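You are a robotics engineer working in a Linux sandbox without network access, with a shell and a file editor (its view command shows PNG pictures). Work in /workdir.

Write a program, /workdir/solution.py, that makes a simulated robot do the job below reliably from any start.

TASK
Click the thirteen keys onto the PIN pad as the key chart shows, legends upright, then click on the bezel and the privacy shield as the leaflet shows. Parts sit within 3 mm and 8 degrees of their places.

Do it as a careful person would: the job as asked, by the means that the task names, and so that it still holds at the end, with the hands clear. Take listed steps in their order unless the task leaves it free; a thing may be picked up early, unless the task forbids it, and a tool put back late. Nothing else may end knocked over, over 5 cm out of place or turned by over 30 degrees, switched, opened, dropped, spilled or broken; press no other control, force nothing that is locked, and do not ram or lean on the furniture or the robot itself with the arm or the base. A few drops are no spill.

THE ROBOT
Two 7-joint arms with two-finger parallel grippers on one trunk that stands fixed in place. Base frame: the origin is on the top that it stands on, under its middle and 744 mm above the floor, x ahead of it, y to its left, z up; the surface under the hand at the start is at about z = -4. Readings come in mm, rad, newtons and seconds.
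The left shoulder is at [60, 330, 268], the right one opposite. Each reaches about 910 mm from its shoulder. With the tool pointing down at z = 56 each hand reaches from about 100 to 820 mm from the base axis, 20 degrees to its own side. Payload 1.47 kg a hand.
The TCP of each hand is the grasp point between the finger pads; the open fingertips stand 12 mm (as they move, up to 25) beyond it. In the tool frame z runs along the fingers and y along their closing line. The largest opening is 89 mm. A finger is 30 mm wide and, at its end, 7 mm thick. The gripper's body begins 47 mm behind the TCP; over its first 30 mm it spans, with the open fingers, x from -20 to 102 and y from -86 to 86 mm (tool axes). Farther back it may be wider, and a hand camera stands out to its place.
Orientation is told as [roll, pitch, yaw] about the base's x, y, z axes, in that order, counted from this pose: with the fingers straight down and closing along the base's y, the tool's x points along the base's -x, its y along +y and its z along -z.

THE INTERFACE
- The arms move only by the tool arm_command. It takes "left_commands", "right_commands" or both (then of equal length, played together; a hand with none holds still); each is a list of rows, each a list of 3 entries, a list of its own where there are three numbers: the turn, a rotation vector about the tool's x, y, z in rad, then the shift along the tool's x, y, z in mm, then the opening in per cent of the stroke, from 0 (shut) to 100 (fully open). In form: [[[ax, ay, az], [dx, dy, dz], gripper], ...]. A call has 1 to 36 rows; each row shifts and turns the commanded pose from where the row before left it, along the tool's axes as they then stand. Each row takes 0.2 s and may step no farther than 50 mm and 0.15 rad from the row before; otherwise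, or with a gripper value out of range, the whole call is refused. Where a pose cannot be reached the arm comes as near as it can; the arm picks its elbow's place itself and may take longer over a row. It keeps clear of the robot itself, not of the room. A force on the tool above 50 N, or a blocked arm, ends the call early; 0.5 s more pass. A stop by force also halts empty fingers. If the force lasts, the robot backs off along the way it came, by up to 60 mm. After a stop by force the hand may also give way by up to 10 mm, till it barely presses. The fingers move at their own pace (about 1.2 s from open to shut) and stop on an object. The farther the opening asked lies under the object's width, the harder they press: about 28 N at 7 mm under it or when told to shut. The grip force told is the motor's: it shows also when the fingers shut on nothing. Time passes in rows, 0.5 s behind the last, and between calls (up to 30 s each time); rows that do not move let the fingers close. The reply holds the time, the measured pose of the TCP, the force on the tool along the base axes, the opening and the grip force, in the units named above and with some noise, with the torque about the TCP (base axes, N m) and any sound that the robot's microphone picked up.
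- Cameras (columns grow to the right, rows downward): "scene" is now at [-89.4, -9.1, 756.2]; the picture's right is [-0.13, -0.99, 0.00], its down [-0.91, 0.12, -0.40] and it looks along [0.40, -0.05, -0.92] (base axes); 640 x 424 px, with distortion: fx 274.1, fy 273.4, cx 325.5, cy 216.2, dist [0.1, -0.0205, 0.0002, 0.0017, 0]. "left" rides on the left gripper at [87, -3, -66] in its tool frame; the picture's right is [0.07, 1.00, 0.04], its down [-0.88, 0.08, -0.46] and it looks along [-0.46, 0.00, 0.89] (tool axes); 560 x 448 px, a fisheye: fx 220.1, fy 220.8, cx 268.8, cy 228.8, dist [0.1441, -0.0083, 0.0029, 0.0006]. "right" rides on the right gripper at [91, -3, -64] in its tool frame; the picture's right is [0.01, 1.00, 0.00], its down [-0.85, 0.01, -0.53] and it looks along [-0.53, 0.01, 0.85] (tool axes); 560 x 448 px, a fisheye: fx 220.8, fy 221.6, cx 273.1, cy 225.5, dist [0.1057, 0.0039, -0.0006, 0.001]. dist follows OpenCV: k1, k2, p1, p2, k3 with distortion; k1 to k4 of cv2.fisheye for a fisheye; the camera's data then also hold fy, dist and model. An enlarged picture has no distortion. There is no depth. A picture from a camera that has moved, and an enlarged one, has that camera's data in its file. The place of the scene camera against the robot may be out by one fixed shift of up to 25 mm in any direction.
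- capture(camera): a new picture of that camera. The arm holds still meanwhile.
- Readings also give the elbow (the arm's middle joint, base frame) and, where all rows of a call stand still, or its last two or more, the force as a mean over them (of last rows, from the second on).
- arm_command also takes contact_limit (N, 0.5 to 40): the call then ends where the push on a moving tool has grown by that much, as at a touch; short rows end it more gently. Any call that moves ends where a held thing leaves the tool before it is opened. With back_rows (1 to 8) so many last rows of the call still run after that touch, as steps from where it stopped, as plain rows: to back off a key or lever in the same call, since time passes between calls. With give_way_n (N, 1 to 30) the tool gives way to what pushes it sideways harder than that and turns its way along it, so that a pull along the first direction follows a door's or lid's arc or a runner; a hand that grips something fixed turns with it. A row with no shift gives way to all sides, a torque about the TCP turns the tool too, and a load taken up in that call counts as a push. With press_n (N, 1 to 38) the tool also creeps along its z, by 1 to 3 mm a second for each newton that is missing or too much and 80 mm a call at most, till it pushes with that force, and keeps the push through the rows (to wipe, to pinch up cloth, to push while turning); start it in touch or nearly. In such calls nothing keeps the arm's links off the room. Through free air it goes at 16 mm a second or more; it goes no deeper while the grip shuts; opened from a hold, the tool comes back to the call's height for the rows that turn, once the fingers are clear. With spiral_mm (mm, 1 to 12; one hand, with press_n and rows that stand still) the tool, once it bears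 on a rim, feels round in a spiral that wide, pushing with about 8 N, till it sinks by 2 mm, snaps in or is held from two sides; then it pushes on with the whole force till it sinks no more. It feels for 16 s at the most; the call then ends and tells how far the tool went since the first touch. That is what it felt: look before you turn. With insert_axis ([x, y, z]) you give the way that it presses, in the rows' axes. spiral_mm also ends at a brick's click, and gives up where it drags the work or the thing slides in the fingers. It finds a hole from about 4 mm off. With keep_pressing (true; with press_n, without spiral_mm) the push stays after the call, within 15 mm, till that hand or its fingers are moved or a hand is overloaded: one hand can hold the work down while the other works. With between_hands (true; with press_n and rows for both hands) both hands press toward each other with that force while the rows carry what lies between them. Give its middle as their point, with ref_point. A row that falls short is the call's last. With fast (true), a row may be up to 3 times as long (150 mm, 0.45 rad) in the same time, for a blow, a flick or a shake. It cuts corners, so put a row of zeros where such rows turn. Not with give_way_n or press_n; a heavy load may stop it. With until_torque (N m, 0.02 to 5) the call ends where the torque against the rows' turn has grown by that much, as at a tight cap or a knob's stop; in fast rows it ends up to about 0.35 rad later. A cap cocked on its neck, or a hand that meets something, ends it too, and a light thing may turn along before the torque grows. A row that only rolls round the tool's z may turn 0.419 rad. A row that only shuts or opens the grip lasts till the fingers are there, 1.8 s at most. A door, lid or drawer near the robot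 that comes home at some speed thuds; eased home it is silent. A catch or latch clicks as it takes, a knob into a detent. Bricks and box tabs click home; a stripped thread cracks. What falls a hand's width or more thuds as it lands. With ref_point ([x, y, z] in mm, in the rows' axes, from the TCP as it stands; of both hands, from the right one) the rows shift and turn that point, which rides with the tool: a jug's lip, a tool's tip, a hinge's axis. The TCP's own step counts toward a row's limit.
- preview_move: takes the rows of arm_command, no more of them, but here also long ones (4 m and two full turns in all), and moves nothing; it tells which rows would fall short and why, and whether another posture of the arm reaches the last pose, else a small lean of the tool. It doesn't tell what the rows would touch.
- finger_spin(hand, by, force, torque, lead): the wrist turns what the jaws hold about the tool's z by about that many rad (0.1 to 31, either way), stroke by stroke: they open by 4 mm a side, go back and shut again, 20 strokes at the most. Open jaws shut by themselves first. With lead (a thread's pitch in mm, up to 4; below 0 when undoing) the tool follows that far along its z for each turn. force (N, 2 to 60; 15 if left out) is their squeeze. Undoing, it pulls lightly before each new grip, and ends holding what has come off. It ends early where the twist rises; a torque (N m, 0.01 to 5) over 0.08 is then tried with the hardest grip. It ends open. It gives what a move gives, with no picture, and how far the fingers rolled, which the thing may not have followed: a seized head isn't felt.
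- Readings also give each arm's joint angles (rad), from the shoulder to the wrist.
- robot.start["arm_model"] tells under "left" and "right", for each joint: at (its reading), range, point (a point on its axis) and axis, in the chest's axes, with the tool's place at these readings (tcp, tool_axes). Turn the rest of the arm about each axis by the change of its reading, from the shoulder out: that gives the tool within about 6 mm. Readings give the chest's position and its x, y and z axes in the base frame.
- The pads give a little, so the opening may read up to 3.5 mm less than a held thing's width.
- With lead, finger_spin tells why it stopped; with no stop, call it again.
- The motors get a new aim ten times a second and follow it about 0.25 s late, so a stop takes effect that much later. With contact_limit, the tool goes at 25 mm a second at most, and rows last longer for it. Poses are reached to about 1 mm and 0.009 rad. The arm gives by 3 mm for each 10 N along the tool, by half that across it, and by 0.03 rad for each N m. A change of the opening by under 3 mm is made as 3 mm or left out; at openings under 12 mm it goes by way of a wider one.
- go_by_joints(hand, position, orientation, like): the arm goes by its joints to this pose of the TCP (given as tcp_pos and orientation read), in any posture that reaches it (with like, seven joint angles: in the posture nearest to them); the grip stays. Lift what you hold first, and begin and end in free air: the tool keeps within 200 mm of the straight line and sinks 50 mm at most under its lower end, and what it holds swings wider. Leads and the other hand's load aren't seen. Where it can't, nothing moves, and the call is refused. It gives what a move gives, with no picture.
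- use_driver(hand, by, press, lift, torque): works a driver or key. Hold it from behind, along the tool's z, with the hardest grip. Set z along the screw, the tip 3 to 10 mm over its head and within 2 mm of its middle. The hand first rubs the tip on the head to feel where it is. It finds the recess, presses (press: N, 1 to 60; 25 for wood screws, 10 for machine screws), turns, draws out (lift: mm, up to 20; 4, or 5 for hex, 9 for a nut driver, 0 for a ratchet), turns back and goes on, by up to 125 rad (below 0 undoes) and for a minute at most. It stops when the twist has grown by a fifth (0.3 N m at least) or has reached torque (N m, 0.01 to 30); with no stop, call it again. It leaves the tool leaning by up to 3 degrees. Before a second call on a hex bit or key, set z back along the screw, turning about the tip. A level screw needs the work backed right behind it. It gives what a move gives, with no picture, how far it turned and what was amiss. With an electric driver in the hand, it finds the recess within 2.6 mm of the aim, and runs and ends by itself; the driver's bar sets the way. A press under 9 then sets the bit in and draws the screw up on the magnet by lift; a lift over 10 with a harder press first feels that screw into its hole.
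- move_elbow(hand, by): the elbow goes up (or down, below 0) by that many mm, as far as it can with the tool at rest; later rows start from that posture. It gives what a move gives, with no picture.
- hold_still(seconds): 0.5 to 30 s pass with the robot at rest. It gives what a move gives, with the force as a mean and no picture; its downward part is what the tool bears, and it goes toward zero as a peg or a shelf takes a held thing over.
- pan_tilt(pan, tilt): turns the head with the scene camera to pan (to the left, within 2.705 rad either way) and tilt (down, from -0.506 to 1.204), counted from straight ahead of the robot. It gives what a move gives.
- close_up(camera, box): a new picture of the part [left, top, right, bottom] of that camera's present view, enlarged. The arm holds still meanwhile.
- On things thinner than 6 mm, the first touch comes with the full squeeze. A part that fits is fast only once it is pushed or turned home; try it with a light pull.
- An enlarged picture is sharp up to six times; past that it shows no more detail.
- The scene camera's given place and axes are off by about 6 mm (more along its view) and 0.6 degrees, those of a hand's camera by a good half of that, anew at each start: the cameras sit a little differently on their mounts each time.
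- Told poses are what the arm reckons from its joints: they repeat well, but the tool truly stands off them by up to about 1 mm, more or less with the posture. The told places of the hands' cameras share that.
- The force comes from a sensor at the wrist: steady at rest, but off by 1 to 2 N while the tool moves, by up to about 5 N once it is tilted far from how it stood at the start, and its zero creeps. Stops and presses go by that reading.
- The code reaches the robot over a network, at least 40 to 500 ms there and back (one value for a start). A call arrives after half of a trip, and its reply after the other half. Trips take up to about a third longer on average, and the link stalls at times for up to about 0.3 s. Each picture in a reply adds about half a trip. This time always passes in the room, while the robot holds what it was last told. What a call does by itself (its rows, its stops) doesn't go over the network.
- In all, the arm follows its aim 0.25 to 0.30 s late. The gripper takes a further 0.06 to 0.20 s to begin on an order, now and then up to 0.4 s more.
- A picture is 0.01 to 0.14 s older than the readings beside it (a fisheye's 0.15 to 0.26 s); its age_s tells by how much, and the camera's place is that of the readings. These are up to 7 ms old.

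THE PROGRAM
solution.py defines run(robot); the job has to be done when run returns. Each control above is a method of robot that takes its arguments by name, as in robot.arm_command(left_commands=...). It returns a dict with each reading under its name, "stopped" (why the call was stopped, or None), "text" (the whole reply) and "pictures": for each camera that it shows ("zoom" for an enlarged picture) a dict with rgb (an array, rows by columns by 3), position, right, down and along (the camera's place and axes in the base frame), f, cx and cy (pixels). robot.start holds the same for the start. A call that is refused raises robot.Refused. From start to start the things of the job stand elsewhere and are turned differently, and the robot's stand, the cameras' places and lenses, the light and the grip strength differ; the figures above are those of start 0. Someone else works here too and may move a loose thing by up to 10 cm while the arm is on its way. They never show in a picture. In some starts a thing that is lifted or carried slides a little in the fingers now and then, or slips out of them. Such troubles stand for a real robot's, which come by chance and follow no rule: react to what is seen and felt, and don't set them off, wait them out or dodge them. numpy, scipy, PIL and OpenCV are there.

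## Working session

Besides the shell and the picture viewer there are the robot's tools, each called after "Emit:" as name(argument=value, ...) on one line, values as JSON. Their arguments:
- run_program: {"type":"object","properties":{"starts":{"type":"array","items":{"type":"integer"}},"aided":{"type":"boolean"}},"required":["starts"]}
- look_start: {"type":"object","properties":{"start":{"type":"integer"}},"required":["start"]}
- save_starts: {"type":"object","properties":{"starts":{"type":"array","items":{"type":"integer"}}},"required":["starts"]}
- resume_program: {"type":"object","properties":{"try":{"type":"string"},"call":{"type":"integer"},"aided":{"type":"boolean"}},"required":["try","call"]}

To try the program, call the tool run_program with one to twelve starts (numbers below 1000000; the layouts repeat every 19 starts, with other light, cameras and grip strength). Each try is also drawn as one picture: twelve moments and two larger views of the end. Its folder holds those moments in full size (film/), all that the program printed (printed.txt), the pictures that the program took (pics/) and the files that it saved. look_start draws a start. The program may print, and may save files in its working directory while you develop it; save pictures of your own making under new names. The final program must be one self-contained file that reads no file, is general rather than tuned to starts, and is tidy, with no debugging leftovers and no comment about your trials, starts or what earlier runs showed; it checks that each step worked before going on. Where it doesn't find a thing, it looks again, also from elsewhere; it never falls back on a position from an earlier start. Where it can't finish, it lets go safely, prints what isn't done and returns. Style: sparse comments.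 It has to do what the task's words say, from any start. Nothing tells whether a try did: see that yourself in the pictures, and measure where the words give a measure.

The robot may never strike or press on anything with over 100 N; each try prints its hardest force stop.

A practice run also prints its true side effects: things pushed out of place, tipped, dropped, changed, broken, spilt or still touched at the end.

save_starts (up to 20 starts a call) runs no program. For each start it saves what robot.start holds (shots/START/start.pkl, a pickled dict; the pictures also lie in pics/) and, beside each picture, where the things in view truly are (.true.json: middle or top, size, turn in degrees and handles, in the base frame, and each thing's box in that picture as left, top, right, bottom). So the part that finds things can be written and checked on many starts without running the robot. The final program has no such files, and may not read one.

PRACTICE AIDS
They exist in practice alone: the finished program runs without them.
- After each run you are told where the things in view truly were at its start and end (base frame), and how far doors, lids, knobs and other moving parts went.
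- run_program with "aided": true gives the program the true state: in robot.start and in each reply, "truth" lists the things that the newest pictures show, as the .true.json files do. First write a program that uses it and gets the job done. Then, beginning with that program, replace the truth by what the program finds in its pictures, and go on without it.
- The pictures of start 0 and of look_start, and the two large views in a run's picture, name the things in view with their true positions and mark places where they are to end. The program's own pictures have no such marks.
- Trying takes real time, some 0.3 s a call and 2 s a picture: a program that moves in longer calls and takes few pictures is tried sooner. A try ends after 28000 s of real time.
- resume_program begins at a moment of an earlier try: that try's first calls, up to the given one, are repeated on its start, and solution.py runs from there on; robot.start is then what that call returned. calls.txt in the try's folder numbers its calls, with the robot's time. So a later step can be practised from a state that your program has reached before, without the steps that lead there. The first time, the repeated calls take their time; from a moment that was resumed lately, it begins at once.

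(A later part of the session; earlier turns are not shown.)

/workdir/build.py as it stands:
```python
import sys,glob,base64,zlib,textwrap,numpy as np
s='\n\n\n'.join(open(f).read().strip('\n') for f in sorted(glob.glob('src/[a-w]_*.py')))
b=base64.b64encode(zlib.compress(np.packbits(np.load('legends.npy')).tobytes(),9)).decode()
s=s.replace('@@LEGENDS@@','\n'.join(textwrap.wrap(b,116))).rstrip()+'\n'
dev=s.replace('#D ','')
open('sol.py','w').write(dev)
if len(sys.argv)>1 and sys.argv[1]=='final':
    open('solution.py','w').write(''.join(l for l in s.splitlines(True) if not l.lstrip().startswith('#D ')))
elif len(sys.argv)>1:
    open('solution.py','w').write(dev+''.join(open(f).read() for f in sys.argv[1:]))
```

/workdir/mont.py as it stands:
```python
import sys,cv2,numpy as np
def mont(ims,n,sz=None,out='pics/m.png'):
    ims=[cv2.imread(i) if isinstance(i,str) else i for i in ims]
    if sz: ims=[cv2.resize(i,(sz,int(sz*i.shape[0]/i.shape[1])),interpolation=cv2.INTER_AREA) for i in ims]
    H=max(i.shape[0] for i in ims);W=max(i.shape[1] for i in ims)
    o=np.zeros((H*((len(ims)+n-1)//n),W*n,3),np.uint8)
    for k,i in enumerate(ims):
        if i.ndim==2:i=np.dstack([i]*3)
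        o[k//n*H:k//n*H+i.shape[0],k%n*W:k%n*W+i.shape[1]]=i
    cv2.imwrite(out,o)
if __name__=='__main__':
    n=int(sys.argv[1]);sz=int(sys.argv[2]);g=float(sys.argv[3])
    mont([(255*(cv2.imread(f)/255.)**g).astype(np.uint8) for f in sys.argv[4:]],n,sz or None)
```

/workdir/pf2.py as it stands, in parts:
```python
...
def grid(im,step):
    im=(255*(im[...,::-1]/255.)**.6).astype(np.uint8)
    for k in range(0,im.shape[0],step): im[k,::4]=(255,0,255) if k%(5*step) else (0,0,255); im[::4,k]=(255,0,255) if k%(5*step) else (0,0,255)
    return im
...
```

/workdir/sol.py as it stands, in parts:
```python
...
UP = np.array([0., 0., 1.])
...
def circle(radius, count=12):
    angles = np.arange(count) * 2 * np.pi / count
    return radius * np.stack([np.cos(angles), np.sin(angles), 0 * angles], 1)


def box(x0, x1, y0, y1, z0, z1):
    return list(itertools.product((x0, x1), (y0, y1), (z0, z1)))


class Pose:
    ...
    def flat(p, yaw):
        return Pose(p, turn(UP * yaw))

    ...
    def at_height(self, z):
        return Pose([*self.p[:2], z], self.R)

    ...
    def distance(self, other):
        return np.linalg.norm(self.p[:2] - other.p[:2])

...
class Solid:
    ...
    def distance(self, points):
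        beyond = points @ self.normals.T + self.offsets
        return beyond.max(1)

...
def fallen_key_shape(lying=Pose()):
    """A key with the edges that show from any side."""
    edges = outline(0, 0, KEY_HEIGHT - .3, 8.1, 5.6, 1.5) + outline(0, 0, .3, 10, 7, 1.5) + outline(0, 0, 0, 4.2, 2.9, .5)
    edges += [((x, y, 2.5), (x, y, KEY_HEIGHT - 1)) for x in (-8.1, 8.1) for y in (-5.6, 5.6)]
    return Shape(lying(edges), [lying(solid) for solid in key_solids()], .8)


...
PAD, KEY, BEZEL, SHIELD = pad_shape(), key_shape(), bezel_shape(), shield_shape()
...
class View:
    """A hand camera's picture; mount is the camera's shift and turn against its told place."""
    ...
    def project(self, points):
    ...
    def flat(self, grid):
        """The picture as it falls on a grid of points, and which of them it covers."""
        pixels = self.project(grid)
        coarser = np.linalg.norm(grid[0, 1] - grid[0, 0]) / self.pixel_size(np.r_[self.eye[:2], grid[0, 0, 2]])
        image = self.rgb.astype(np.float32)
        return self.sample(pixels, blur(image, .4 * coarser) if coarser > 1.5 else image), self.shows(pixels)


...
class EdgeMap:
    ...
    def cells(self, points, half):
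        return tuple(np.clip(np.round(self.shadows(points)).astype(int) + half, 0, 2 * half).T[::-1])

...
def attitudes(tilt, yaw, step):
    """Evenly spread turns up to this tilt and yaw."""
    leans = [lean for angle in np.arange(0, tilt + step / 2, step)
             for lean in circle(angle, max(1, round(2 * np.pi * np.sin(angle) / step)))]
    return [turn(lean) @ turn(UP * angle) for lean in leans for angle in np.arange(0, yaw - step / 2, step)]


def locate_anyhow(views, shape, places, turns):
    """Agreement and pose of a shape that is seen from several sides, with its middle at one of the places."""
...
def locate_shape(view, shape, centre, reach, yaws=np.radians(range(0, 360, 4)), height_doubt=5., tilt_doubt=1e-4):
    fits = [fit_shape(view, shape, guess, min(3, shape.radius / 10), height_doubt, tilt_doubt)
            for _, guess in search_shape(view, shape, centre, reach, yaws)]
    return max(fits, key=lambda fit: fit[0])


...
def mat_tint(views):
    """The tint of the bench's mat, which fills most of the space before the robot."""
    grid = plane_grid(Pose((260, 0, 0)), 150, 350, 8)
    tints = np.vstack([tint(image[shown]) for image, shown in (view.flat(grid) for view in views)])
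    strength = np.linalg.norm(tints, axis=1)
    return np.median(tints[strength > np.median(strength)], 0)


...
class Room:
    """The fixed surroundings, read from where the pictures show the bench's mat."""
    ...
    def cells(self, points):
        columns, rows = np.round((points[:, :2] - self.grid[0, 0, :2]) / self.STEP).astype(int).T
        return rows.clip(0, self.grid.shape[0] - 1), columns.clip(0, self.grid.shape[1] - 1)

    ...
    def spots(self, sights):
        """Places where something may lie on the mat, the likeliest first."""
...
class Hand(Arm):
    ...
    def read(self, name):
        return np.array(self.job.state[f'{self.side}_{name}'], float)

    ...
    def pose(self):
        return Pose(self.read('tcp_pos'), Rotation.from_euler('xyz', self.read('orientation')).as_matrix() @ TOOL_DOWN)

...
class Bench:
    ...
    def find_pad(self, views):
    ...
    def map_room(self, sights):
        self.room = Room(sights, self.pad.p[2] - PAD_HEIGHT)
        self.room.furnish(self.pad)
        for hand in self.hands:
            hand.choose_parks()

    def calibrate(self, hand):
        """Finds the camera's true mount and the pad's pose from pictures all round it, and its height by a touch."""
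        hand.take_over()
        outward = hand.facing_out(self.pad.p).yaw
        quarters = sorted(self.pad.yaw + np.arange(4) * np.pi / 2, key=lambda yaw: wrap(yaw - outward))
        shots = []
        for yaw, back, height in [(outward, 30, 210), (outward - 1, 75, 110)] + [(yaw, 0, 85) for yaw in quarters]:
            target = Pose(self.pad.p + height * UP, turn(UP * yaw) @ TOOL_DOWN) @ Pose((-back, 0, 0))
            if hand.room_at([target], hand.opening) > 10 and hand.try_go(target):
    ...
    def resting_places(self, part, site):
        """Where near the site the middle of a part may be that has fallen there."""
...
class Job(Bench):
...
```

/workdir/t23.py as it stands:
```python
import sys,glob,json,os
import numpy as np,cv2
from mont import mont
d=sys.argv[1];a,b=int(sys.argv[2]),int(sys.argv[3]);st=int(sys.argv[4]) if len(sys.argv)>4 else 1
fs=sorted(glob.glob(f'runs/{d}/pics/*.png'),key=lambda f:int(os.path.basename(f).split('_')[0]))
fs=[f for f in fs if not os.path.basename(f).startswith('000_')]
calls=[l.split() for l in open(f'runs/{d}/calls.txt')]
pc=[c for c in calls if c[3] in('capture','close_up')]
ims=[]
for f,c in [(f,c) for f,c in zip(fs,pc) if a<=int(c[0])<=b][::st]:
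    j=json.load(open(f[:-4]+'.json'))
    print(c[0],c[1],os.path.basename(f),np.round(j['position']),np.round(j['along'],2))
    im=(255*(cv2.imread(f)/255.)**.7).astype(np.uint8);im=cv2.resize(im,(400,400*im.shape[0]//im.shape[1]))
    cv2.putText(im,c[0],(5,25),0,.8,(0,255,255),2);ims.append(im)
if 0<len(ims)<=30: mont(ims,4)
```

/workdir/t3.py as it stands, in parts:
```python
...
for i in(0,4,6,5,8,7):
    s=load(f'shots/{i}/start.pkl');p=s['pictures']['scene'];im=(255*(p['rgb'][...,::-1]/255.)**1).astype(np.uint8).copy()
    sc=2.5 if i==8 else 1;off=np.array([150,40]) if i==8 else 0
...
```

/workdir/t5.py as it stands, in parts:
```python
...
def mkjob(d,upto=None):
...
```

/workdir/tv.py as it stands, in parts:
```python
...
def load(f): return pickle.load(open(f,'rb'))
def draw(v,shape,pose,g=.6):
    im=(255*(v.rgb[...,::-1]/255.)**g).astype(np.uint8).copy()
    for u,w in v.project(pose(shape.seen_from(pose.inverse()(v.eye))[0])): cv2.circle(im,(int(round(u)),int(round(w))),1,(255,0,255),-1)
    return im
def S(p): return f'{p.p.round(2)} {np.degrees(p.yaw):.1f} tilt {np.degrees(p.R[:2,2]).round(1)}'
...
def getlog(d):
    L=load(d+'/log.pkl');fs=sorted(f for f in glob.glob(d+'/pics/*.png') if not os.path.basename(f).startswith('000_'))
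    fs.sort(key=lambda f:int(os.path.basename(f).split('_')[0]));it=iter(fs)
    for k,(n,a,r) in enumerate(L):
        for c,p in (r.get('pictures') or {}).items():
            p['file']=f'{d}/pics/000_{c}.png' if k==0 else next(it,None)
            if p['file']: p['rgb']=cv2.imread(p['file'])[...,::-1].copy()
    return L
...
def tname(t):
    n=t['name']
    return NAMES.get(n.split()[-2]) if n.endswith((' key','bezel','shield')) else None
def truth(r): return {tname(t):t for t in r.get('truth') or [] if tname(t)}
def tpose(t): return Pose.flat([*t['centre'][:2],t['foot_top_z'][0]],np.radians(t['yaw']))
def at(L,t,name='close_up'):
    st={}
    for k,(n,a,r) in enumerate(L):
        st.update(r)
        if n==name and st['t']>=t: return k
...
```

View /workdir/pics/m.png

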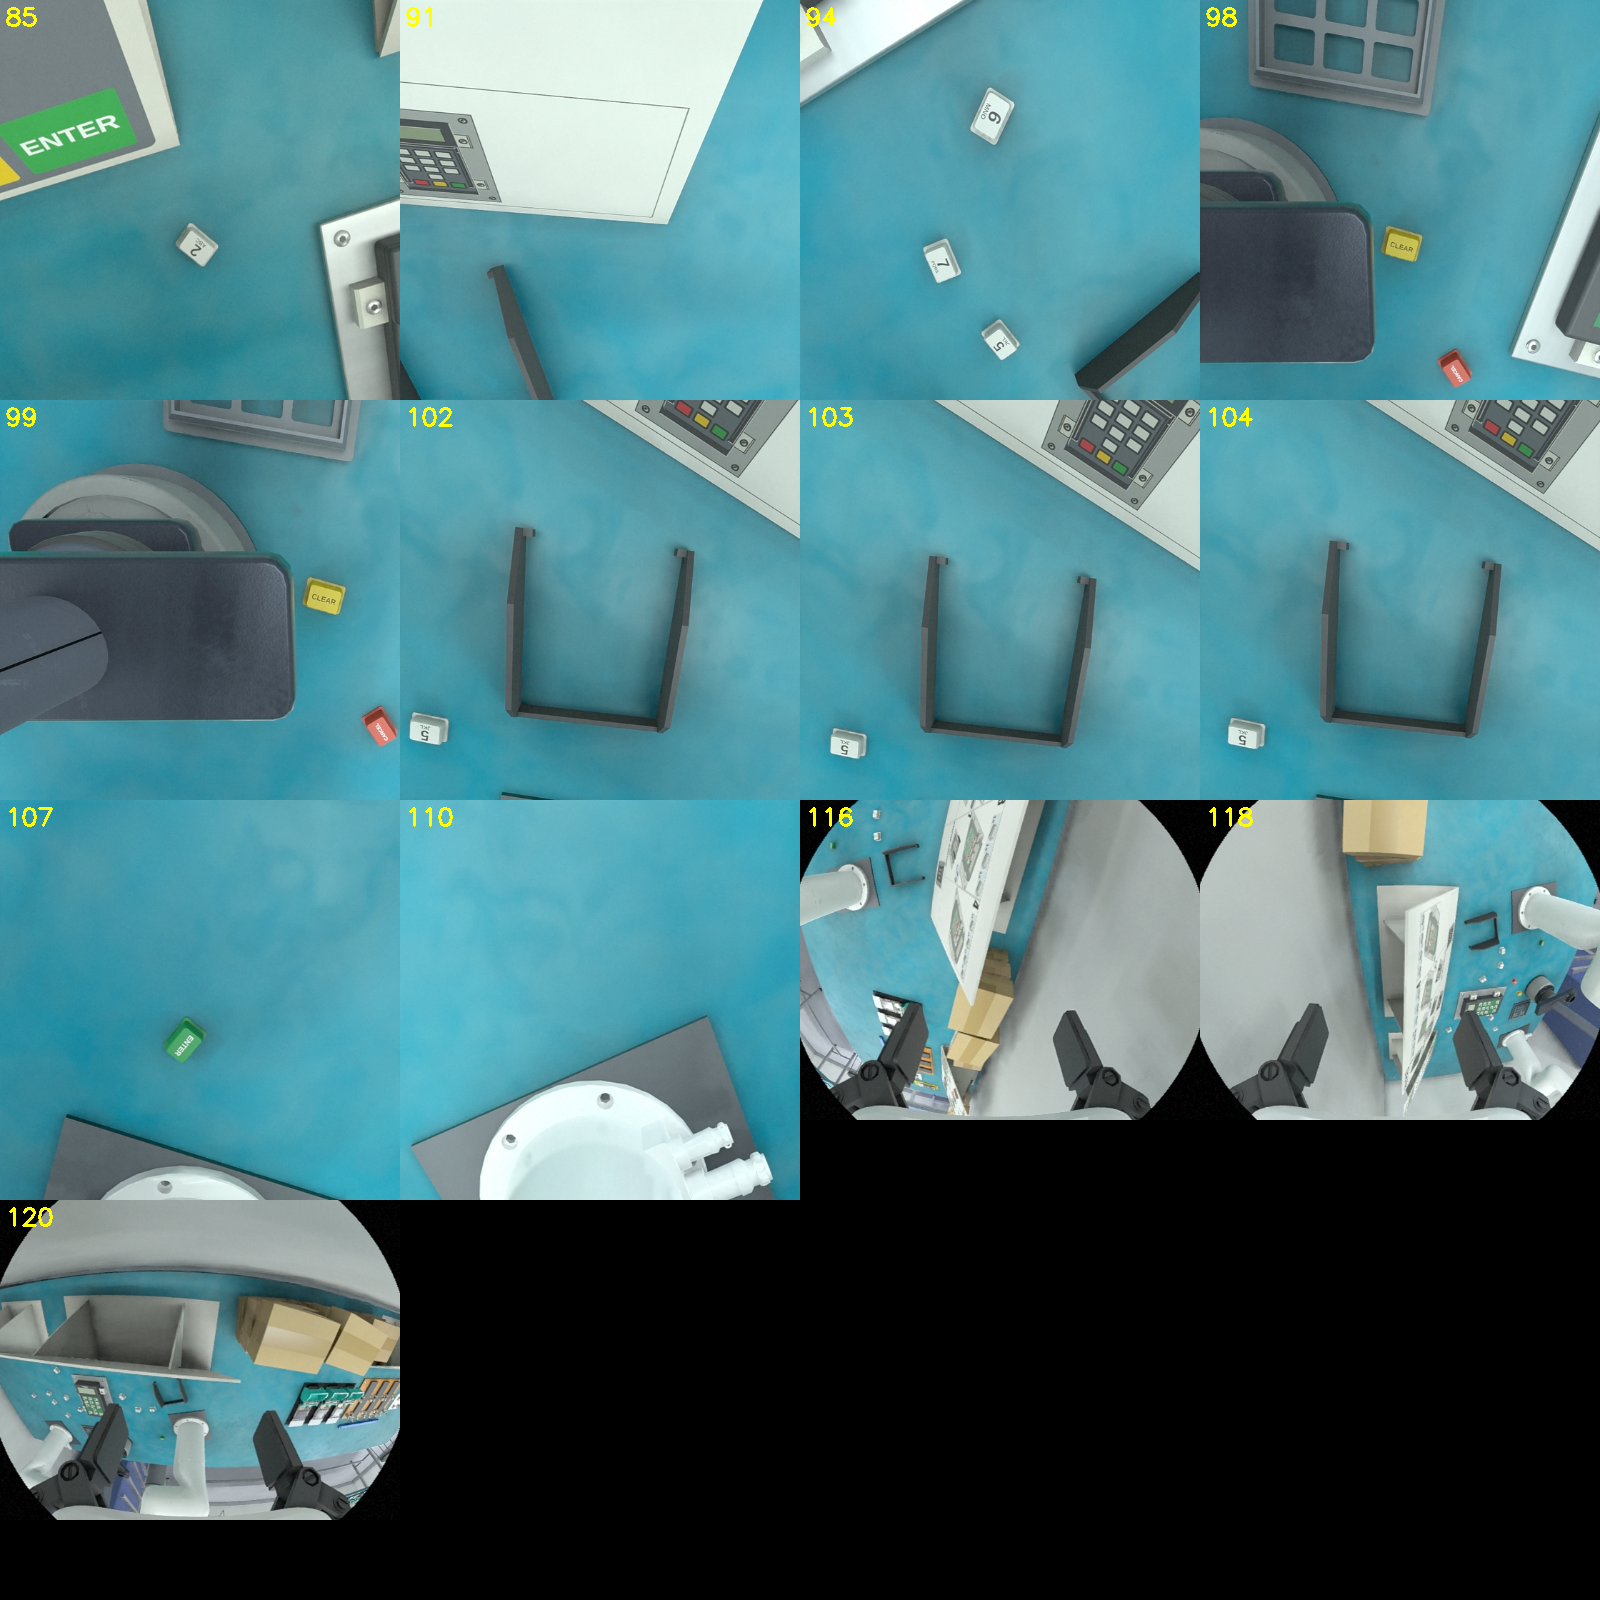

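```bash
cd /workdir && python3 build.py && cat t5.py | head -60; cat runs/018_start13/pics/005_right.json | tr -d ' \n'; echo; ls shots | sort -n | tr '\n' ' '
```

```text
from tv import *
import sys,io,contextlib
def mkjob(d,upto=None):
    L=getlog(d)
    class R: start=L[0][2]
    j=Job(R);sights=[];out=open(d+'/out.txt').read()
    for h in j.hands:
        m=re.search(h.side+r' mount \[([^]]*)\].*pad \[([^]]*)\]',out);h.mount=np.array(m[1].split(),float)
        V=[View(r['pictures'][h.side],h.mount) for _,_,r in L[:20] if h.side in (r.get('pictures') or {})];h.mat=mat_tint(V);sights+=[(v,h.mat) for v in V]
    yaw=np.median([float(x) for x in re.findall(r'pad view.*\] (\S+)',out)])
    j.pad=Pose.flat(np.array(m[2].split(),float),np.radians(yaw))
    with contextlib.redirect_stdout(io.StringIO()): j.map_room(sights)
    T={}
    for _,_,r in L[:40][::-1]: T.update(truth(r))
    for p in j.parts:
        if p.name in T: p.pose=tpose(T[p.name]).at_height(j.room.table)
    return j,L
def desc(p,pl):
    if not pl: return f'NONE{p.pose.p[:2]}'
    return pl.hand.side[0]+(f'c{pl.grip.cost:.0f}' if pl.grip.cost else '')+('P' if pl.park else '')+(f'{p.pose.p[:2]}w{pl.grip.width}->{next(pl.rests).p[:2]}' if pl.rests else '')
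if __name__=='__main__':
  for i in map(int,sys.argv[1:]):
    j,L=mkjob(f'runs/012_start{i}');t=time.time();o=[]
    for p in j.parts:
        o.append(f'{p.name}:'+desc(p,next(j.plans(p),None)));p.fitted=True;p.pose=j.pad@p.seat
    print(i,' '.join(o),round(time.time()-t))
{"position":[320.6,-4.6,405.1],"right":[0.6266,0.7791,0.0186],"down":[0.6693,-0.5502,0.4994],"along":[0.3993,-0.3004,-0.8662],"f":235.1,"cx":277.3,"cy":224.3,"fy":235.9,"dist":[0.0972,-0.0026,0.0041,0.0009],"model":"fisheye","age_s":0.169}
0 1 2 3 4 5 6 7 8 
```

Emit:
save_starts(starts=[9,10,11,12,13,14,15,16,17,18])

```text
shots/9: start.pkl, pics/000_scene.true.json, pics/000_right.true.json, pics/000_left.true.json
shots/10: start.pkl, pics/000_scene.true.json, pics/000_right.true.json, pics/000_left.true.json
shots/11: start.pkl, pics/000_scene.true.json, pics/000_right.true.json, pics/000_left.true.json
shots/12: start.pkl, pics/000_scene.true.json, pics/000_right.true.json, pics/000_left.true.json
shots/13: start.pkl, pics/000_scene.true.json, pics/000_right.true.json, pics/000_left.true.json
shots/14: start.pkl, pics/000_scene.true.json, pics/000_right.true.json, pics/000_left.true.json
shots/15: start.pkl, pics/000_scene.true.json, pics/000_right.true.json, pics/000_left.true.json
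shots/16: start.pkl, pics/000_scene.true.json, pics/000_right.true.json, pics/000_left.true.json
shots/17: start.pkl, pics/000_scene.true.json, pics/000_right.true.json, pics/000_left.true.json
shots/18: start.pkl, pics/000_scene.true.json, pics/000_right.true.json, pics/000_left.true.json
```

```bash
cd /workdir && cat > off.py <<'EOF'
from tv import *
import sys,io,contextlib
def rundir(i): return f'runs/018_start{i}' if 9<=i<=18 else f'runs/012_start{i or 19}'
def lp(f):
    p=json.load(open(f[:-4]+'.json'));p['rgb']=cv2.imread(f)[...,::-1].copy();p['position']=np.array(p['position']);return p
def allpics(d): return sorted(glob.glob(d+'/pics/*.png'),key=lambda f:int(os.path.basename(f).split('_')[0]))
def callpics(d):
    fs=[f for f in allpics(d) if not os.path.basename(f).startswith('000_')]
    pc=[int(c[0]) for c in map(str.split,open(d+'/calls.txt')) if c[3] in('capture','close_up')]
    return dict(zip(pc,fs))
def things(i):
    T={}
    for f in glob.glob(f'shots/{i}/pics/*.true.json'):
        for t in json.load(open(f))['things']: T[t['name']]=t
    return T
def mk(i,d=None):
    d=d or rundir(i)
    class R: start=load(f'shots/{i}/start.pkl')
    j=Job(R);sights=[]
    for h in j.hands:
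        V=[View(lp(f),h.mount) for f in allpics(d) if h.side in f][:4];h.mat=mat_tint(V);sights+=[(v,h.mat) for v in V]
    with contextlib.redirect_stdout(io.StringIO()):
        j.room=Room(sights,0.);j.pad=j.find_pad([v for v,_ in sights])
        v=View(lp([f for f in allpics(d) if 'zoom' in f][2]),np.zeros(6))
        j.pad=locate_shape(v,PAD,j.pad.p,25,height_doubt=8)[1]
        j.map_room(sights)
    T={tname(t):t for t in things(i).values() if tname(t)}
    if os.path.exists(d+'/log.pkl'):
        for _,_,r in load(d+'/log.pkl')[:40][::-1]: T.update(truth(r))
    for p in j.parts:
        if p.name in T: p.pose=tpose(T[p.name]).at_height(j.room.table)
    j.sights=sights
    return j
def roompic(j):
    r=j.room;im=np.dstack([np.minimum(r.votes,4)*45]*3).astype(np.uint8)
    P=r.grid.reshape(-1,3)
    im[(r.distance(P+UP).reshape(r.votes.shape)<0.01)]+=np.uint8([0,0,70]);im[r.open]+=np.uint8([0,40,0])
    im[(r.distance(P+240*UP).reshape(r.votes.shape)<0.01)]+=np.uint8([70,0,0])
    for s in r.spots(j.sights):
        v,u=r.cells(s[None]);cv2.circle(im,(int(u[0]),int(v[0])),6,(0,255,255),1)
    for p in j.parts:
        if p.pose: v,u=r.cells(p.pose.p[None]);cv2.circle(im,(int(u[0]),int(v[0])),2,(255,0,255),-1)
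    return np.ascontiguousarray(im.transpose(1,0,2)[::-1,::-1])
if __name__=='__main__':
    ims=[]
    for i in map(int,sys.argv[1:]):
        j=mk(i);ims.append(roompic(j));cv2.putText(ims[-1],str(i),(5,25),0,.8,(0,255,255),2)
        print(i,'pad',S(j.pad)[:32],'boards',[(p.p[:2].round(),round(np.degrees(p.yaw))) for s,p in j.room.solids[5:]],'walls',[(round(np.degrees(np.arctan2(-n[0]*np.sign(n[1]),abs(n[1])))),round(e)) for n,e in j.room.walls],
          {n[:9]:(np.round(t['centre'][:2]),round(t['yaw']+90)) for n,t in things(i).items() if 'chart' in n or 'leaf' in n})
    mont(ims,2)
EOF
python3 off.py 9 10 11 12 13 14 15 16 17 18 2>&1 | sed 's/array//g'
```

```text
9 pad [278.48  26.92  27.93] -87.6 til boards [(([ 476., -145.]), 1), (([426., 275.]), -5)] walls [(3, 611), (0, 851)] {'key chart': (([527., 266.]), -6)}
10 pad [293.06  57.44  20.69] -92.7 til boards [(([ 489., -152.]), -4), (([479., 283.]), -1)] walls [(0, 668), (-1, 847)] {}
11 pad [357.02 -17.85  30.2 ] -101.2 ti boards [(([ 511., -214.]), -13), (([559., 190.]), -5)] walls [(-10, 635), (3, 870)] {}
12 pad [324.55 -62.82  20.04] -85.6 til boards [(([ 516., -256.]), 10), (([461., 215.]), -2)] walls [(6, 507), (0, 851)] {'key chart': (([559., 212.]), -3)}
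13 pad [234.16 -16.95  32.8 ] -104.4 ti boards [(([ 349., -234.]), -17), (([459., 166.]), -17)] walls [(-15, 646), (2, 860)] {'key chart': (([551., 135.]), -17)}
14 pad [388.03 128.51  25.65] -98.8 til boards [(([514., -69.]), -8), (([569., 356.]), -8)] walls [(-8, 791), (2, 862)] {'key chart': (([664., 337.]), -9)}
15 pad [350.18 -14.38  26.76] -87.8 til boards [(([ 546., -195.]), 0), (([444., 252.]), 14)] walls [(3, 566), (0, 851)] {'key chart': (([538., 278.]), 14)}
16 pad [331.81  12.55  36.31] -78.3 til boards [(([ 556., -131.]), 14), (([469., 249.]), 9)] walls [(10, 545), (0, 858)] {'key chart': (([568., 266.]), 9)}
17 pad [391.3  228.36  20.61] -96.9 til boards [(([561.,  33.]), -5), (([566., 431.]), -17)] walls [(-6, 877), (2, 860)] {'key chart': (([657., 403.]), -17)}
18 pad [353.81  76.32  36.51] -87.0 til boards [(([ 551., -103.]), 4), (([ 636., -428.]), 10)] walls [(2, 660), (0, 857)] {'pin pad l': (([652., -94.]), 4)}
```

View /workdir/pics/m.png

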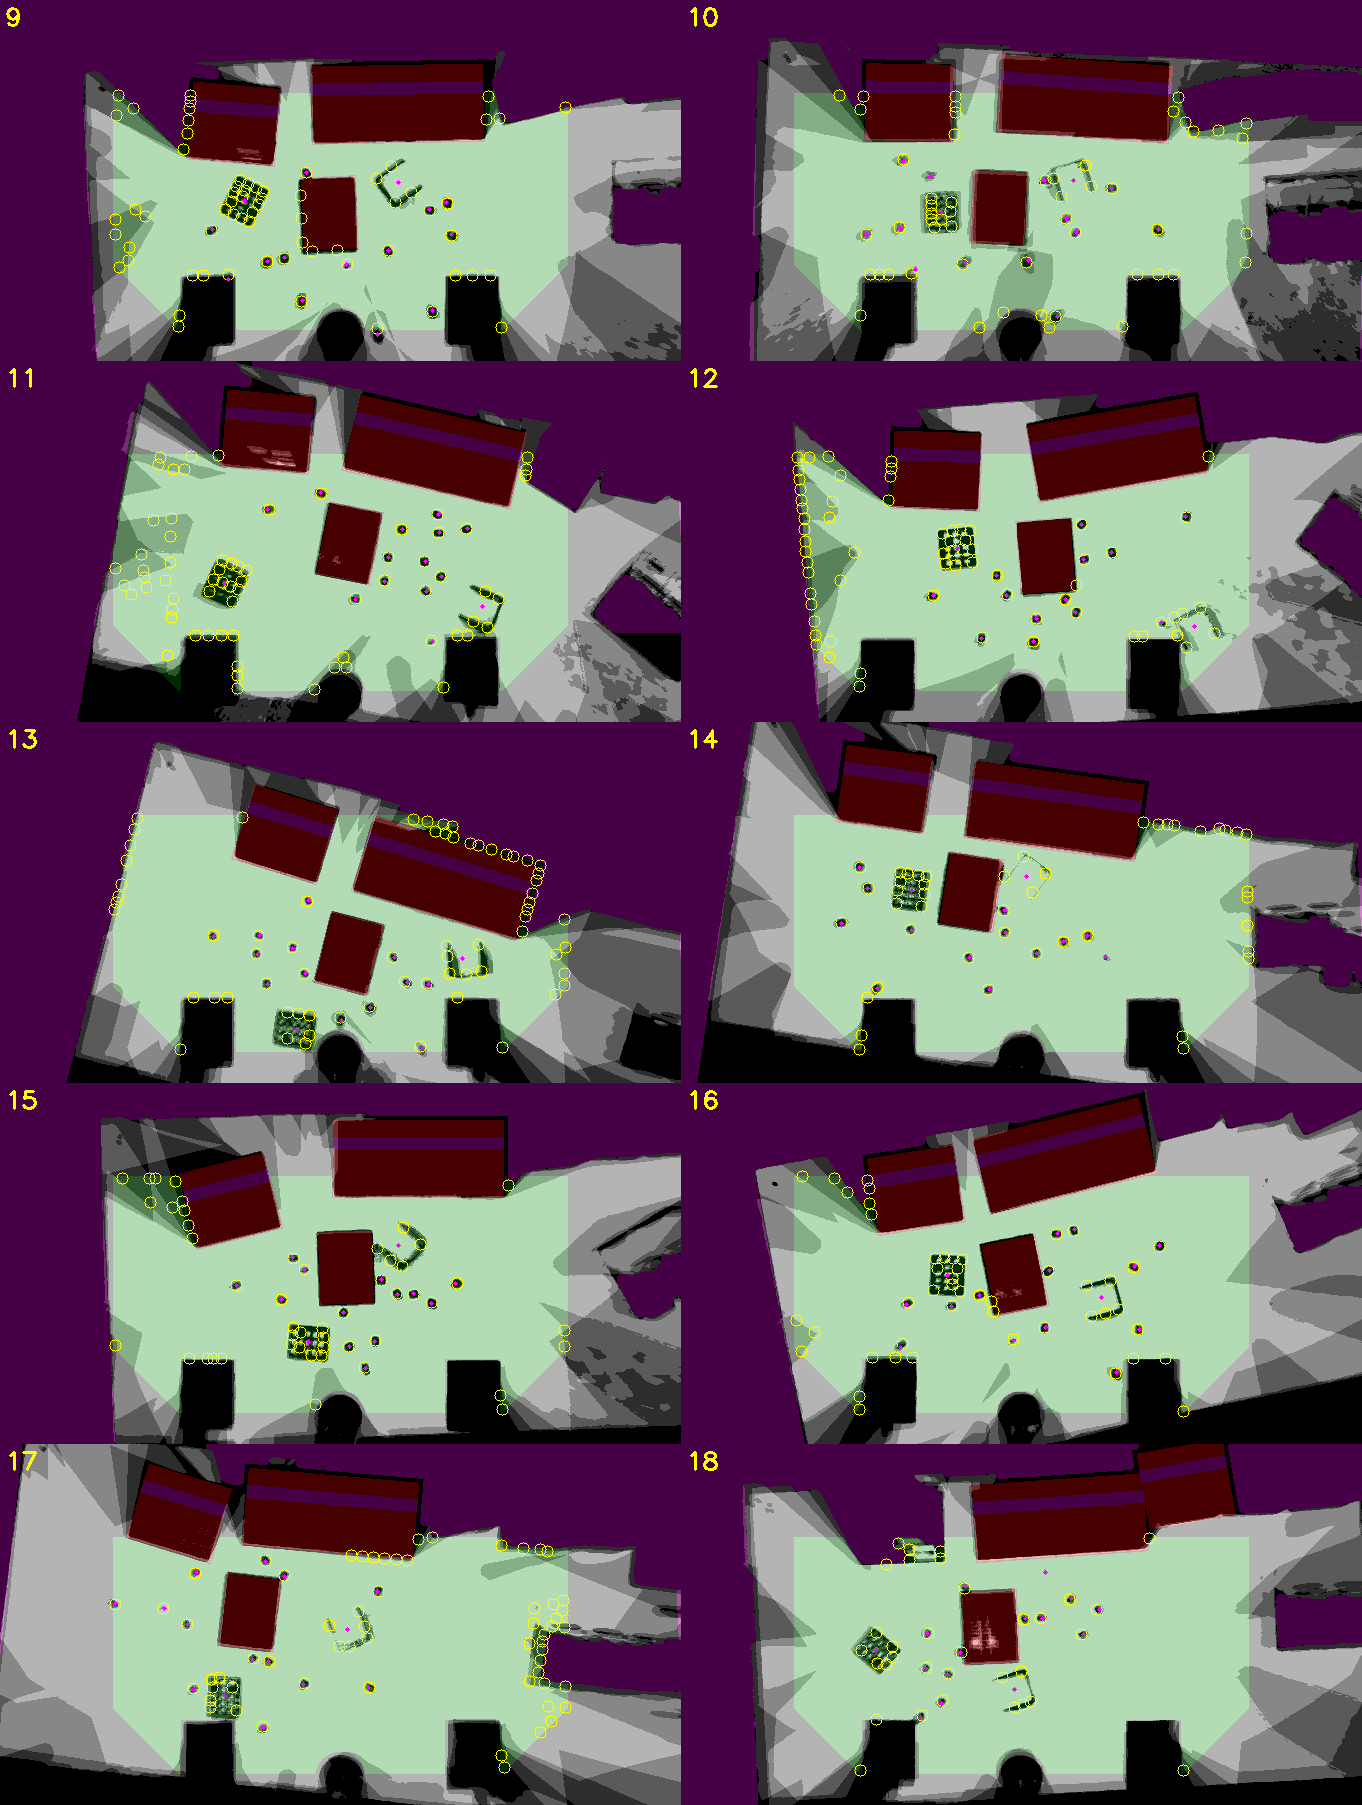

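```bash
cd /workdir && python3 t23.py 018_start17 170 330 | cut -c1-60 | awk '{printf "%s | ", $0} NR%2==0 {print ""}'; sed -n 185,260p runs/018_start17/calls.txt | awk '{printf "%s:%s:%s ", $1,$2,substr($4,1,3)}'
```

```text
174 274.2 205_zoom.png [639. 233. 286.] [-0.53  0.09 -0.84] | 177 282.4 209_zoom.png [-83. 459. 395.] [ 0.52  0.16 -0.84] | 
185 297.4 218_zoom.png [271.  11. 177.] [-0.18 -0.43 -0.88] | 189 302.2 222_zoom.png [267.   9. 119.] [-0.17 -0.44 -0.88] | 
197 313.4 231_zoom.png [444. 342. 150.] [-0.02 -0.47 -0.88] | 213 336.1 248_zoom.png [445. 272. 288.] [-0.22 -0.42 -0.88] | 
214 336.1 249_zoom.png [444. 272. 287.] [-0.22 -0.42 -0.88] | 217 339.4 252_zoom.png [484.  -2. 179.] [-0.05 -0.47 -0.88] | 
221 344.3 256_zoom.png [487.  -4. 118.] [-0.06 -0.47 -0.88] | 229 355.6 265_zoom.png [520. 209. 149.] [-0.47  0.02 -0.88] | 
245 379.8 282_zoom.png [443. 272. 287.] [-0.22 -0.42 -0.88] | 246 379.9 283_zoom.png [443. 273. 287.] [-0.22 -0.42 -0.88] | 
252 390.4 290_zoom.png [469. 400. 176.] [-0.54 -0.07 -0.84] | 256 395.3 294_zoom.png [466. 397. 117.] [-0.53 -0.08 -0.84] | 
264 407.3 303_zoom.png [408. 117. 150.] [ 0.09  0.53 -0.84] | 276 422.9 315_zoom.png [457. 215. 284.] [-0.53  0.16 -0.83] | 
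277 422.9 316_zoom.png [457. 215. 284.] [-0.53  0.16 -0.83] | 280 424.1 319_zoom.png [456. 216. 285.] [-0.52  0.15 -0.84] | 
285 426.9 324_zoom.png [548. 174. 251.] [-0.51  0.18 -0.84] | 288 430.9 328_zoom.png [315. 137. 250.] [ 0.45  0.31 -0.84] | 
291 433.2 331_zoom.png [443.  85. 251.] [-0.08  0.54 -0.84] | 294 437.2 334_zoom.png [516. 310. 250.] [-0.39 -0.38 -0.84] | 
297 439.5 337_zoom.png [381. 340. 251.] [ 0.17 -0.52 -0.84] | 303 474.8 344_zoom.png [543. 151. 250.] [-0.51  0.2  -0.84] | 
306 478.8 347_zoom.png [307. 125. 252.] [ 0.46  0.29 -0.84] | 310 482.4 351_zoom.png [433.  66. 251.] [-0.05  0.54 -0.84] | 
313 486.4 354_zoom.png [516. 287. 251.] [-0.4  -0.36 -0.84] | 316 488.7 357_zoom.png [383. 324. 251.] [ 0.14 -0.52 -0.84] | 
321 524.2 363_zoom.png [553. 207. 249.] [-0.53  0.14 -0.84] | 324 528.3 366_zoom.png [322. 155. 252.] [ 0.42  0.34 -0.84] | 
327 530.7 369_zoom.png [454. 110. 251.] [-0.11  0.53 -0.84] | 330 534.6 372_zoom.png [512. 339. 250.] [-0.36 -0.41 -0.84] | 
185:297.4:clo 186:298.3:pre 187:299.1:arm 188:302.1:arm 189:302.2:clo 190:303.1:arm 191:305.6:arm 192:306.8:arm 193:308.8:arm 194:310.2:arm 195:310.3:pre 196:313.3:arm 197:313.4:clo 198:314.6:arm 199:316.0:arm 200:318.8:arm 201:319.9:arm 202:321.1:arm 203:322.3:arm 204:323.3:arm 205:326.7:arm 206:328.3:arm 207:329.9:arm 208:330.7:arm 209:332.8:arm 210:334.4:arm 211:334.5:pre 212:336.0:arm 213:336.1:clo 214:336.1:clo 215:336.6:pre 216:339.4:arm 217:339.4:clo 218:340.4:pre 219:341.2:arm 220:344.2:arm 221:344.3:clo 222:345.1:arm 223:347.7:arm 224:349.1:arm 225:351.3:arm 226:352.7:arm 227:352.8:pre 228:355.6:arm 229:355.6:clo 230:356.9:arm 231:358.3:arm 232:361.3:arm 233:362.5:arm 234:363.7:arm 235:365.1:arm 236:366.3:arm 237:369.2:arm 238:370.8:arm 239:372.4:arm 240:373.2:arm 241:375.5:arm 242:377.1:arm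 243:377.2:pre 244:379.7:arm 245:379.8:clo 246:379.9:clo 247:380.3:pre 248:385.9:arm 249:387.3:go_ 250:387.4:pre 251:390.4:arm 252:390.4:clo 253:391.5:pre 254:392.3:arm 255:395.3:arm 256:395.3:clo 257:396.2:arm 258:398.8:arm 259:400.4:arm 260:402.4:arm 
```

```bash
cd /workdir && python3 t23.py 018_start17 245 300 >/dev/null; sed -n 260,282p runs/018_start17/calls.txt | awk '{printf "%s:%s:%s ", $1,$2,substr($4,1,3)}'
```

```text
260:402.4:arm 261:403.8:arm 262:403.8:pre 263:407.2:arm 264:407.3:clo 265:408.5:arm 266:409.9:arm 267:412.0:arm 268:413.2:arm 269:414.4:arm 270:415.6:arm 271:416.6:arm 272:418.3:arm 273:419.9:arm 274:420.0:pre 275:422.8:arm 276:422.9:clo 277:422.9:clo 278:423.1:pre 279:423.9:arm 280:424.1:clo 281:424.2:pre 282:425.0:arm 
```

View /workdir/pics/m.png

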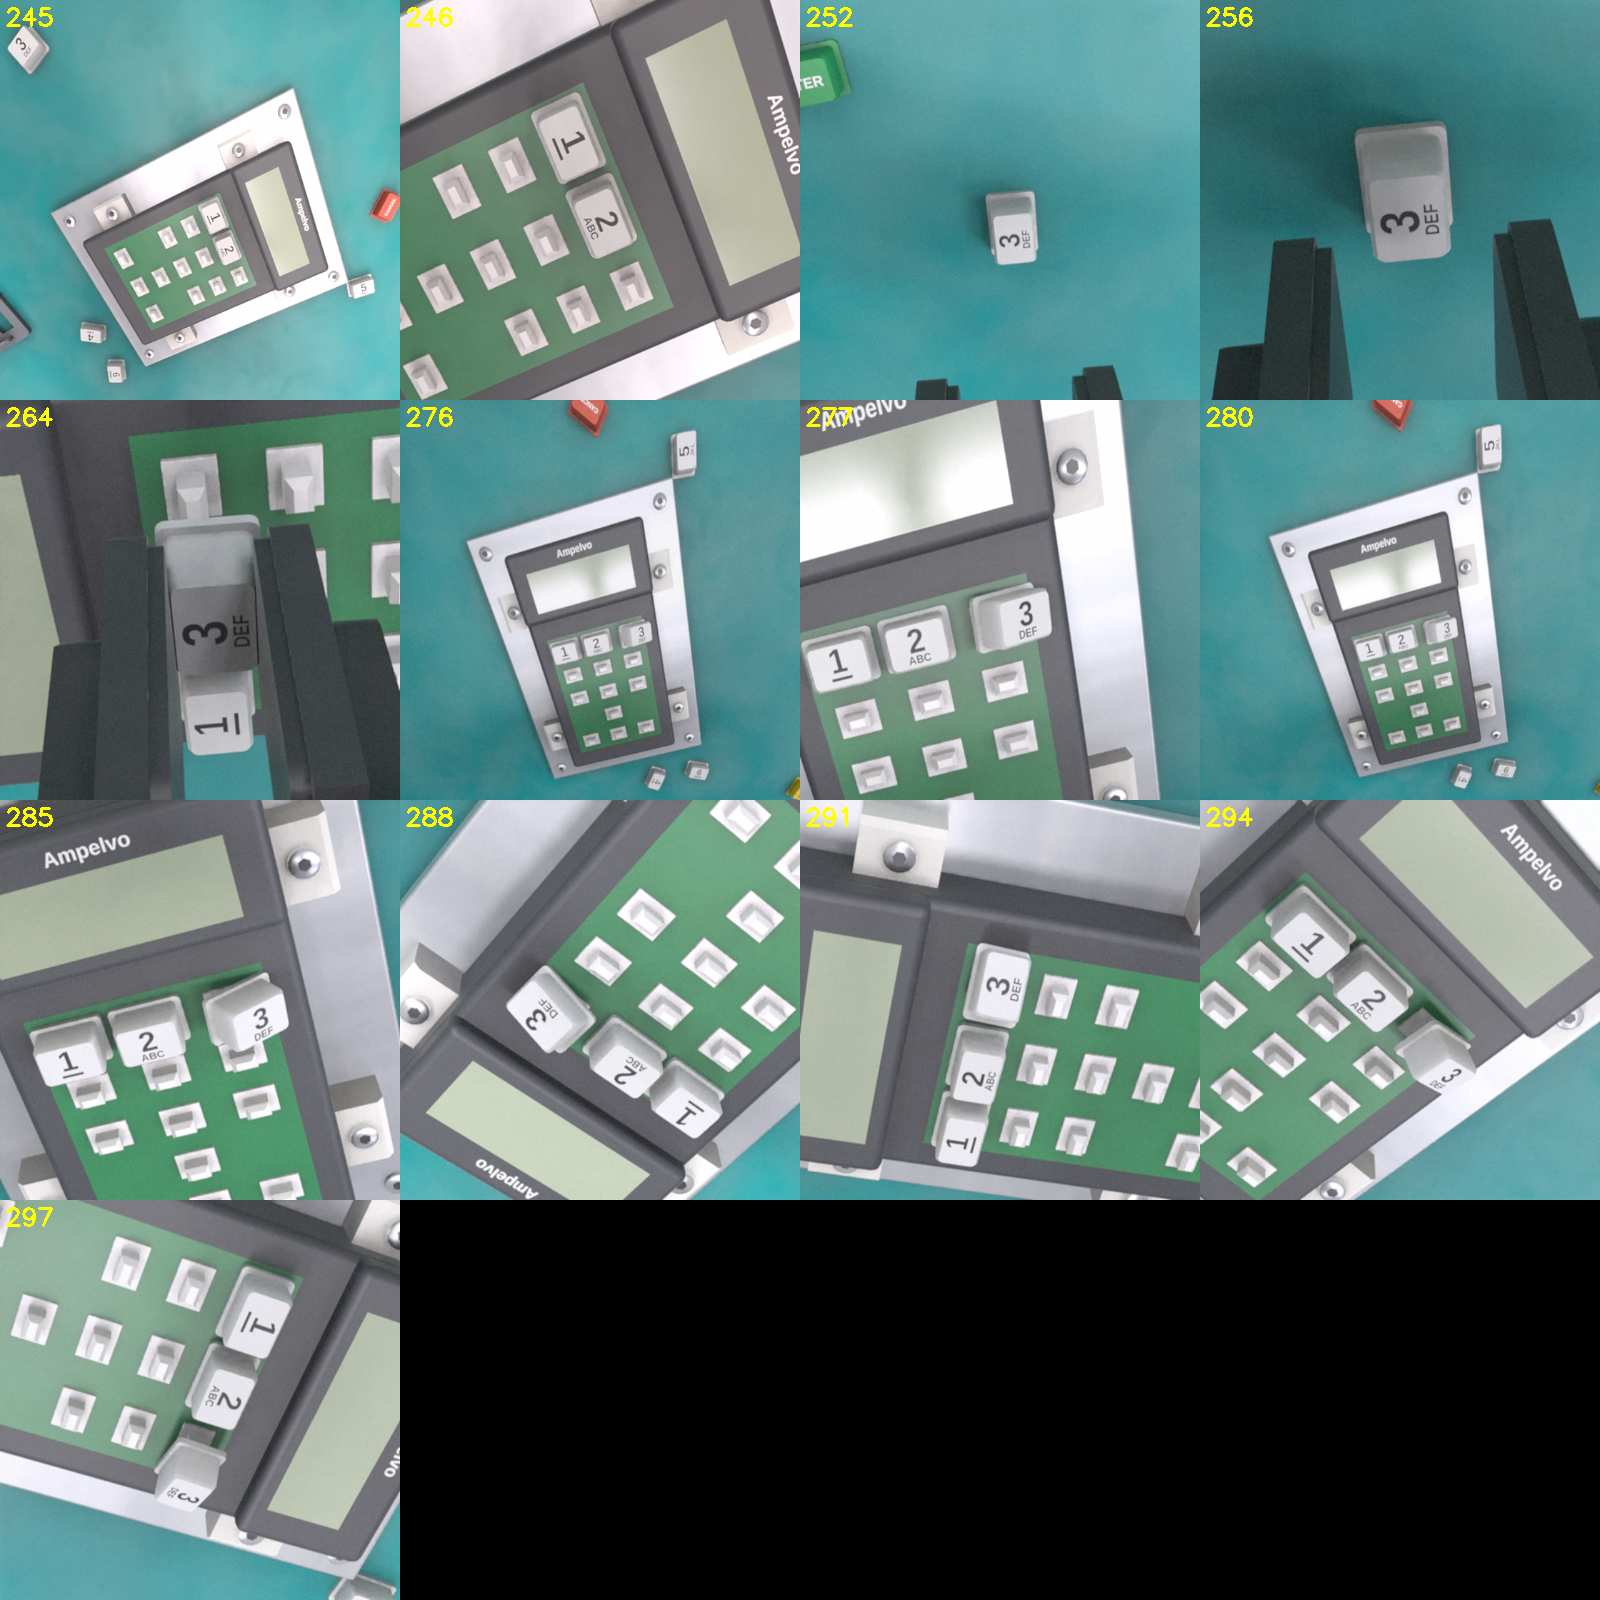

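```bash
cd /workdir && cat >> off.py <<'EOF'
def calib(j,d):
    """offline mounts from the calibration zooms"""
    cp=callpics(d);Z=[(k,lp(f)) for k,f in cp.items() if 'zoom' in f and k<110][:14]
    t=dict((int(c[0]),float(c[1])) for c in map(str.split,open(d+'/calls.txt')))
    groups=[[]]
    for (k,p),(k0,_) in zip(Z,[Z[0]]+Z):
        if t[k]-t[k0]>16: groups.append([])
        groups[-1].append(p)
    for h,G in zip(j.hands,groups):
        shots=[]
        for p in G:
            view=View(p,np.zeros(6));share,pose=locate_shape(view,PAD,j.pad.p,25,height_doubt=8,tilt_doubt=.02)
            share,pose=max((share,pose),locate_shape(view,PAD,pose.p,6,tilt_doubt=.02),key=lambda f:f[0])
            if share>.7: shots.append((view,pose))
        corners=np.array(box(-30,30,-40,40,0,0)[::2],float);seen=np.array([v.project(p(corners)) for v,p in shots])
        z=np.median([t['foot_top_z'][0] for t in things(int(d.split('start')[-1])).values() if t['name'].endswith(' key')])+30
        def res(x):
            e=[View(v.picture,x[:6]).project(Pose.flat(x[6:9],x[9])(corners)) for v,_ in shots]
            return np.r_[(e-seen).ravel(),x[:3]/5,x[3:6]/.015,(x[8]-z)*10]
        x=least_squares(res,np.r_[np.zeros(6),shots[-1][1].p,shots[-1][1].yaw],x_scale='jac').x
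        h.mount=x[:6];j.pad=Pose.flat(x[6:9],x[9]);h.table=z-30
    for v,_ in j.sights: pass
    j.sights=[(View(v.picture,h.mount),c) for v,c in j.sights for h in j.hands if c is h.mat]
    with contextlib.redirect_stdout(io.StringIO()): j.map_room(j.sights)
    for p in j.parts:
        if p.pose: p.pose=p.pose.at_height(j.room.table)
def job(i):
    f=f'/tmp/cal{i}.pkl';j=mk(i)
    if not os.path.exists(f):
        if 9<=i<=18: calib(j,rundir(i))
        else:
            from t5 import mkjob
            k,_=mkjob(rundir(i));j.pad=k.pad
            for a,b in zip(j.hands,k.hands): a.mount=b.mount
        pickle.dump(([h.mount for h in j.hands],j.pad.p,j.pad.yaw),open(f,'wb'))
    M,p,yaw=load(f);j.pad=Pose.flat(p,yaw)
    for h,m in zip(j.hands,M): h.mount=m;h.table=p[2]-30
    j.sights=[(View(v.picture,h.mount),c) for v,c in j.sights for h in j.hands if c is h.mat]
    with contextlib.redirect_stdout(io.StringIO()): j.map_room(j.sights)
    for p in j.parts:
        if p.pose: p.pose=p.pose.at_height(j.room.table)
    return j
def whose(j,p):
    """hand whose tool is upright for this picture, and the tool pose"""
    best=None
    for h in j.hands:
        # zooms are turned toward their box, so use the lens' colour-independent height and position only
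        pass
EOF
python3 - <<'EOF'
import re
s=open('/workdir/off.py').read()
a=s.index("if __name__");b=s.index("def calib");c=s.index("def whose")
open('/workdir/off.py','w').write(s[:a]+s[b:c]+s[a:b].replace('j=mk(i)','j=job(i)'))
EOF
cat runs/018_start17/pics/303_zoom.json | tr -d ' \n'; echo
cat > t24.py <<'EOF'
from off import *
j=job(17);cp=callpics(rundir(17));key=j.keys[2];key.pose=None
for k in j.keys[:2]: k.fitted=True;k.pose=j.pad@k.seat
print(S(j.pad),[h.mount.round(3) for h in j.hands])
for h in j.hands:
    V=[View(lp(cp[k]),h.mount) for k in(285,288,291,294,297)]
    site=np.array([423,200,30.]);pl=j.resting_places(key,site);print(len(pl),np.linalg.norm(pl-[423,200,36],axis=1).min())
    t=time.time();s,p=locate_anyhow(V,fallen_key_shape(),pl,attitudes(np.pi,np.pi,np.pi/12));print(h.side,s,S(p),p(KEY.middle),time.time()-t)
    if h.side=='left': mont([draw(v,fallen_key_shape(),p,.9) for v in V],3)
EOF
python3 t24.py
```

```text
{"position":[407.7,116.8,149.7],"right":[-0.9745,0.2216,0.0361],"down":[0.2059,0.8179,0.5373],"along":[0.0896,0.5309,-0.8426],"f":1360.2,"cx":250.2,"cy":20.1,"age_s":0.242}
[391.91 231.55  27.  ] -97.8 tilt [0. 0.] [array([-0.053, -2.084, -4.887, -0.022, -0.01 ,  0.001]), array([ 3.501, -2.119, -9.187, -0.004, -0.03 ,  0.008])]
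38200 0.003266447278214457
right 0.5748205 [424.07 202.21  45.34] 87.2 tilt [-0.7 13.4] [424.         203.5         39.99673355] 33.373862504959106
38200 0.003266447278214457
left 0.65391535 [422.58 204.88  34.31] 82.8 tilt [ -0.9 -30. ] [422.5        202.          38.99673355] 35.18864297866821
```

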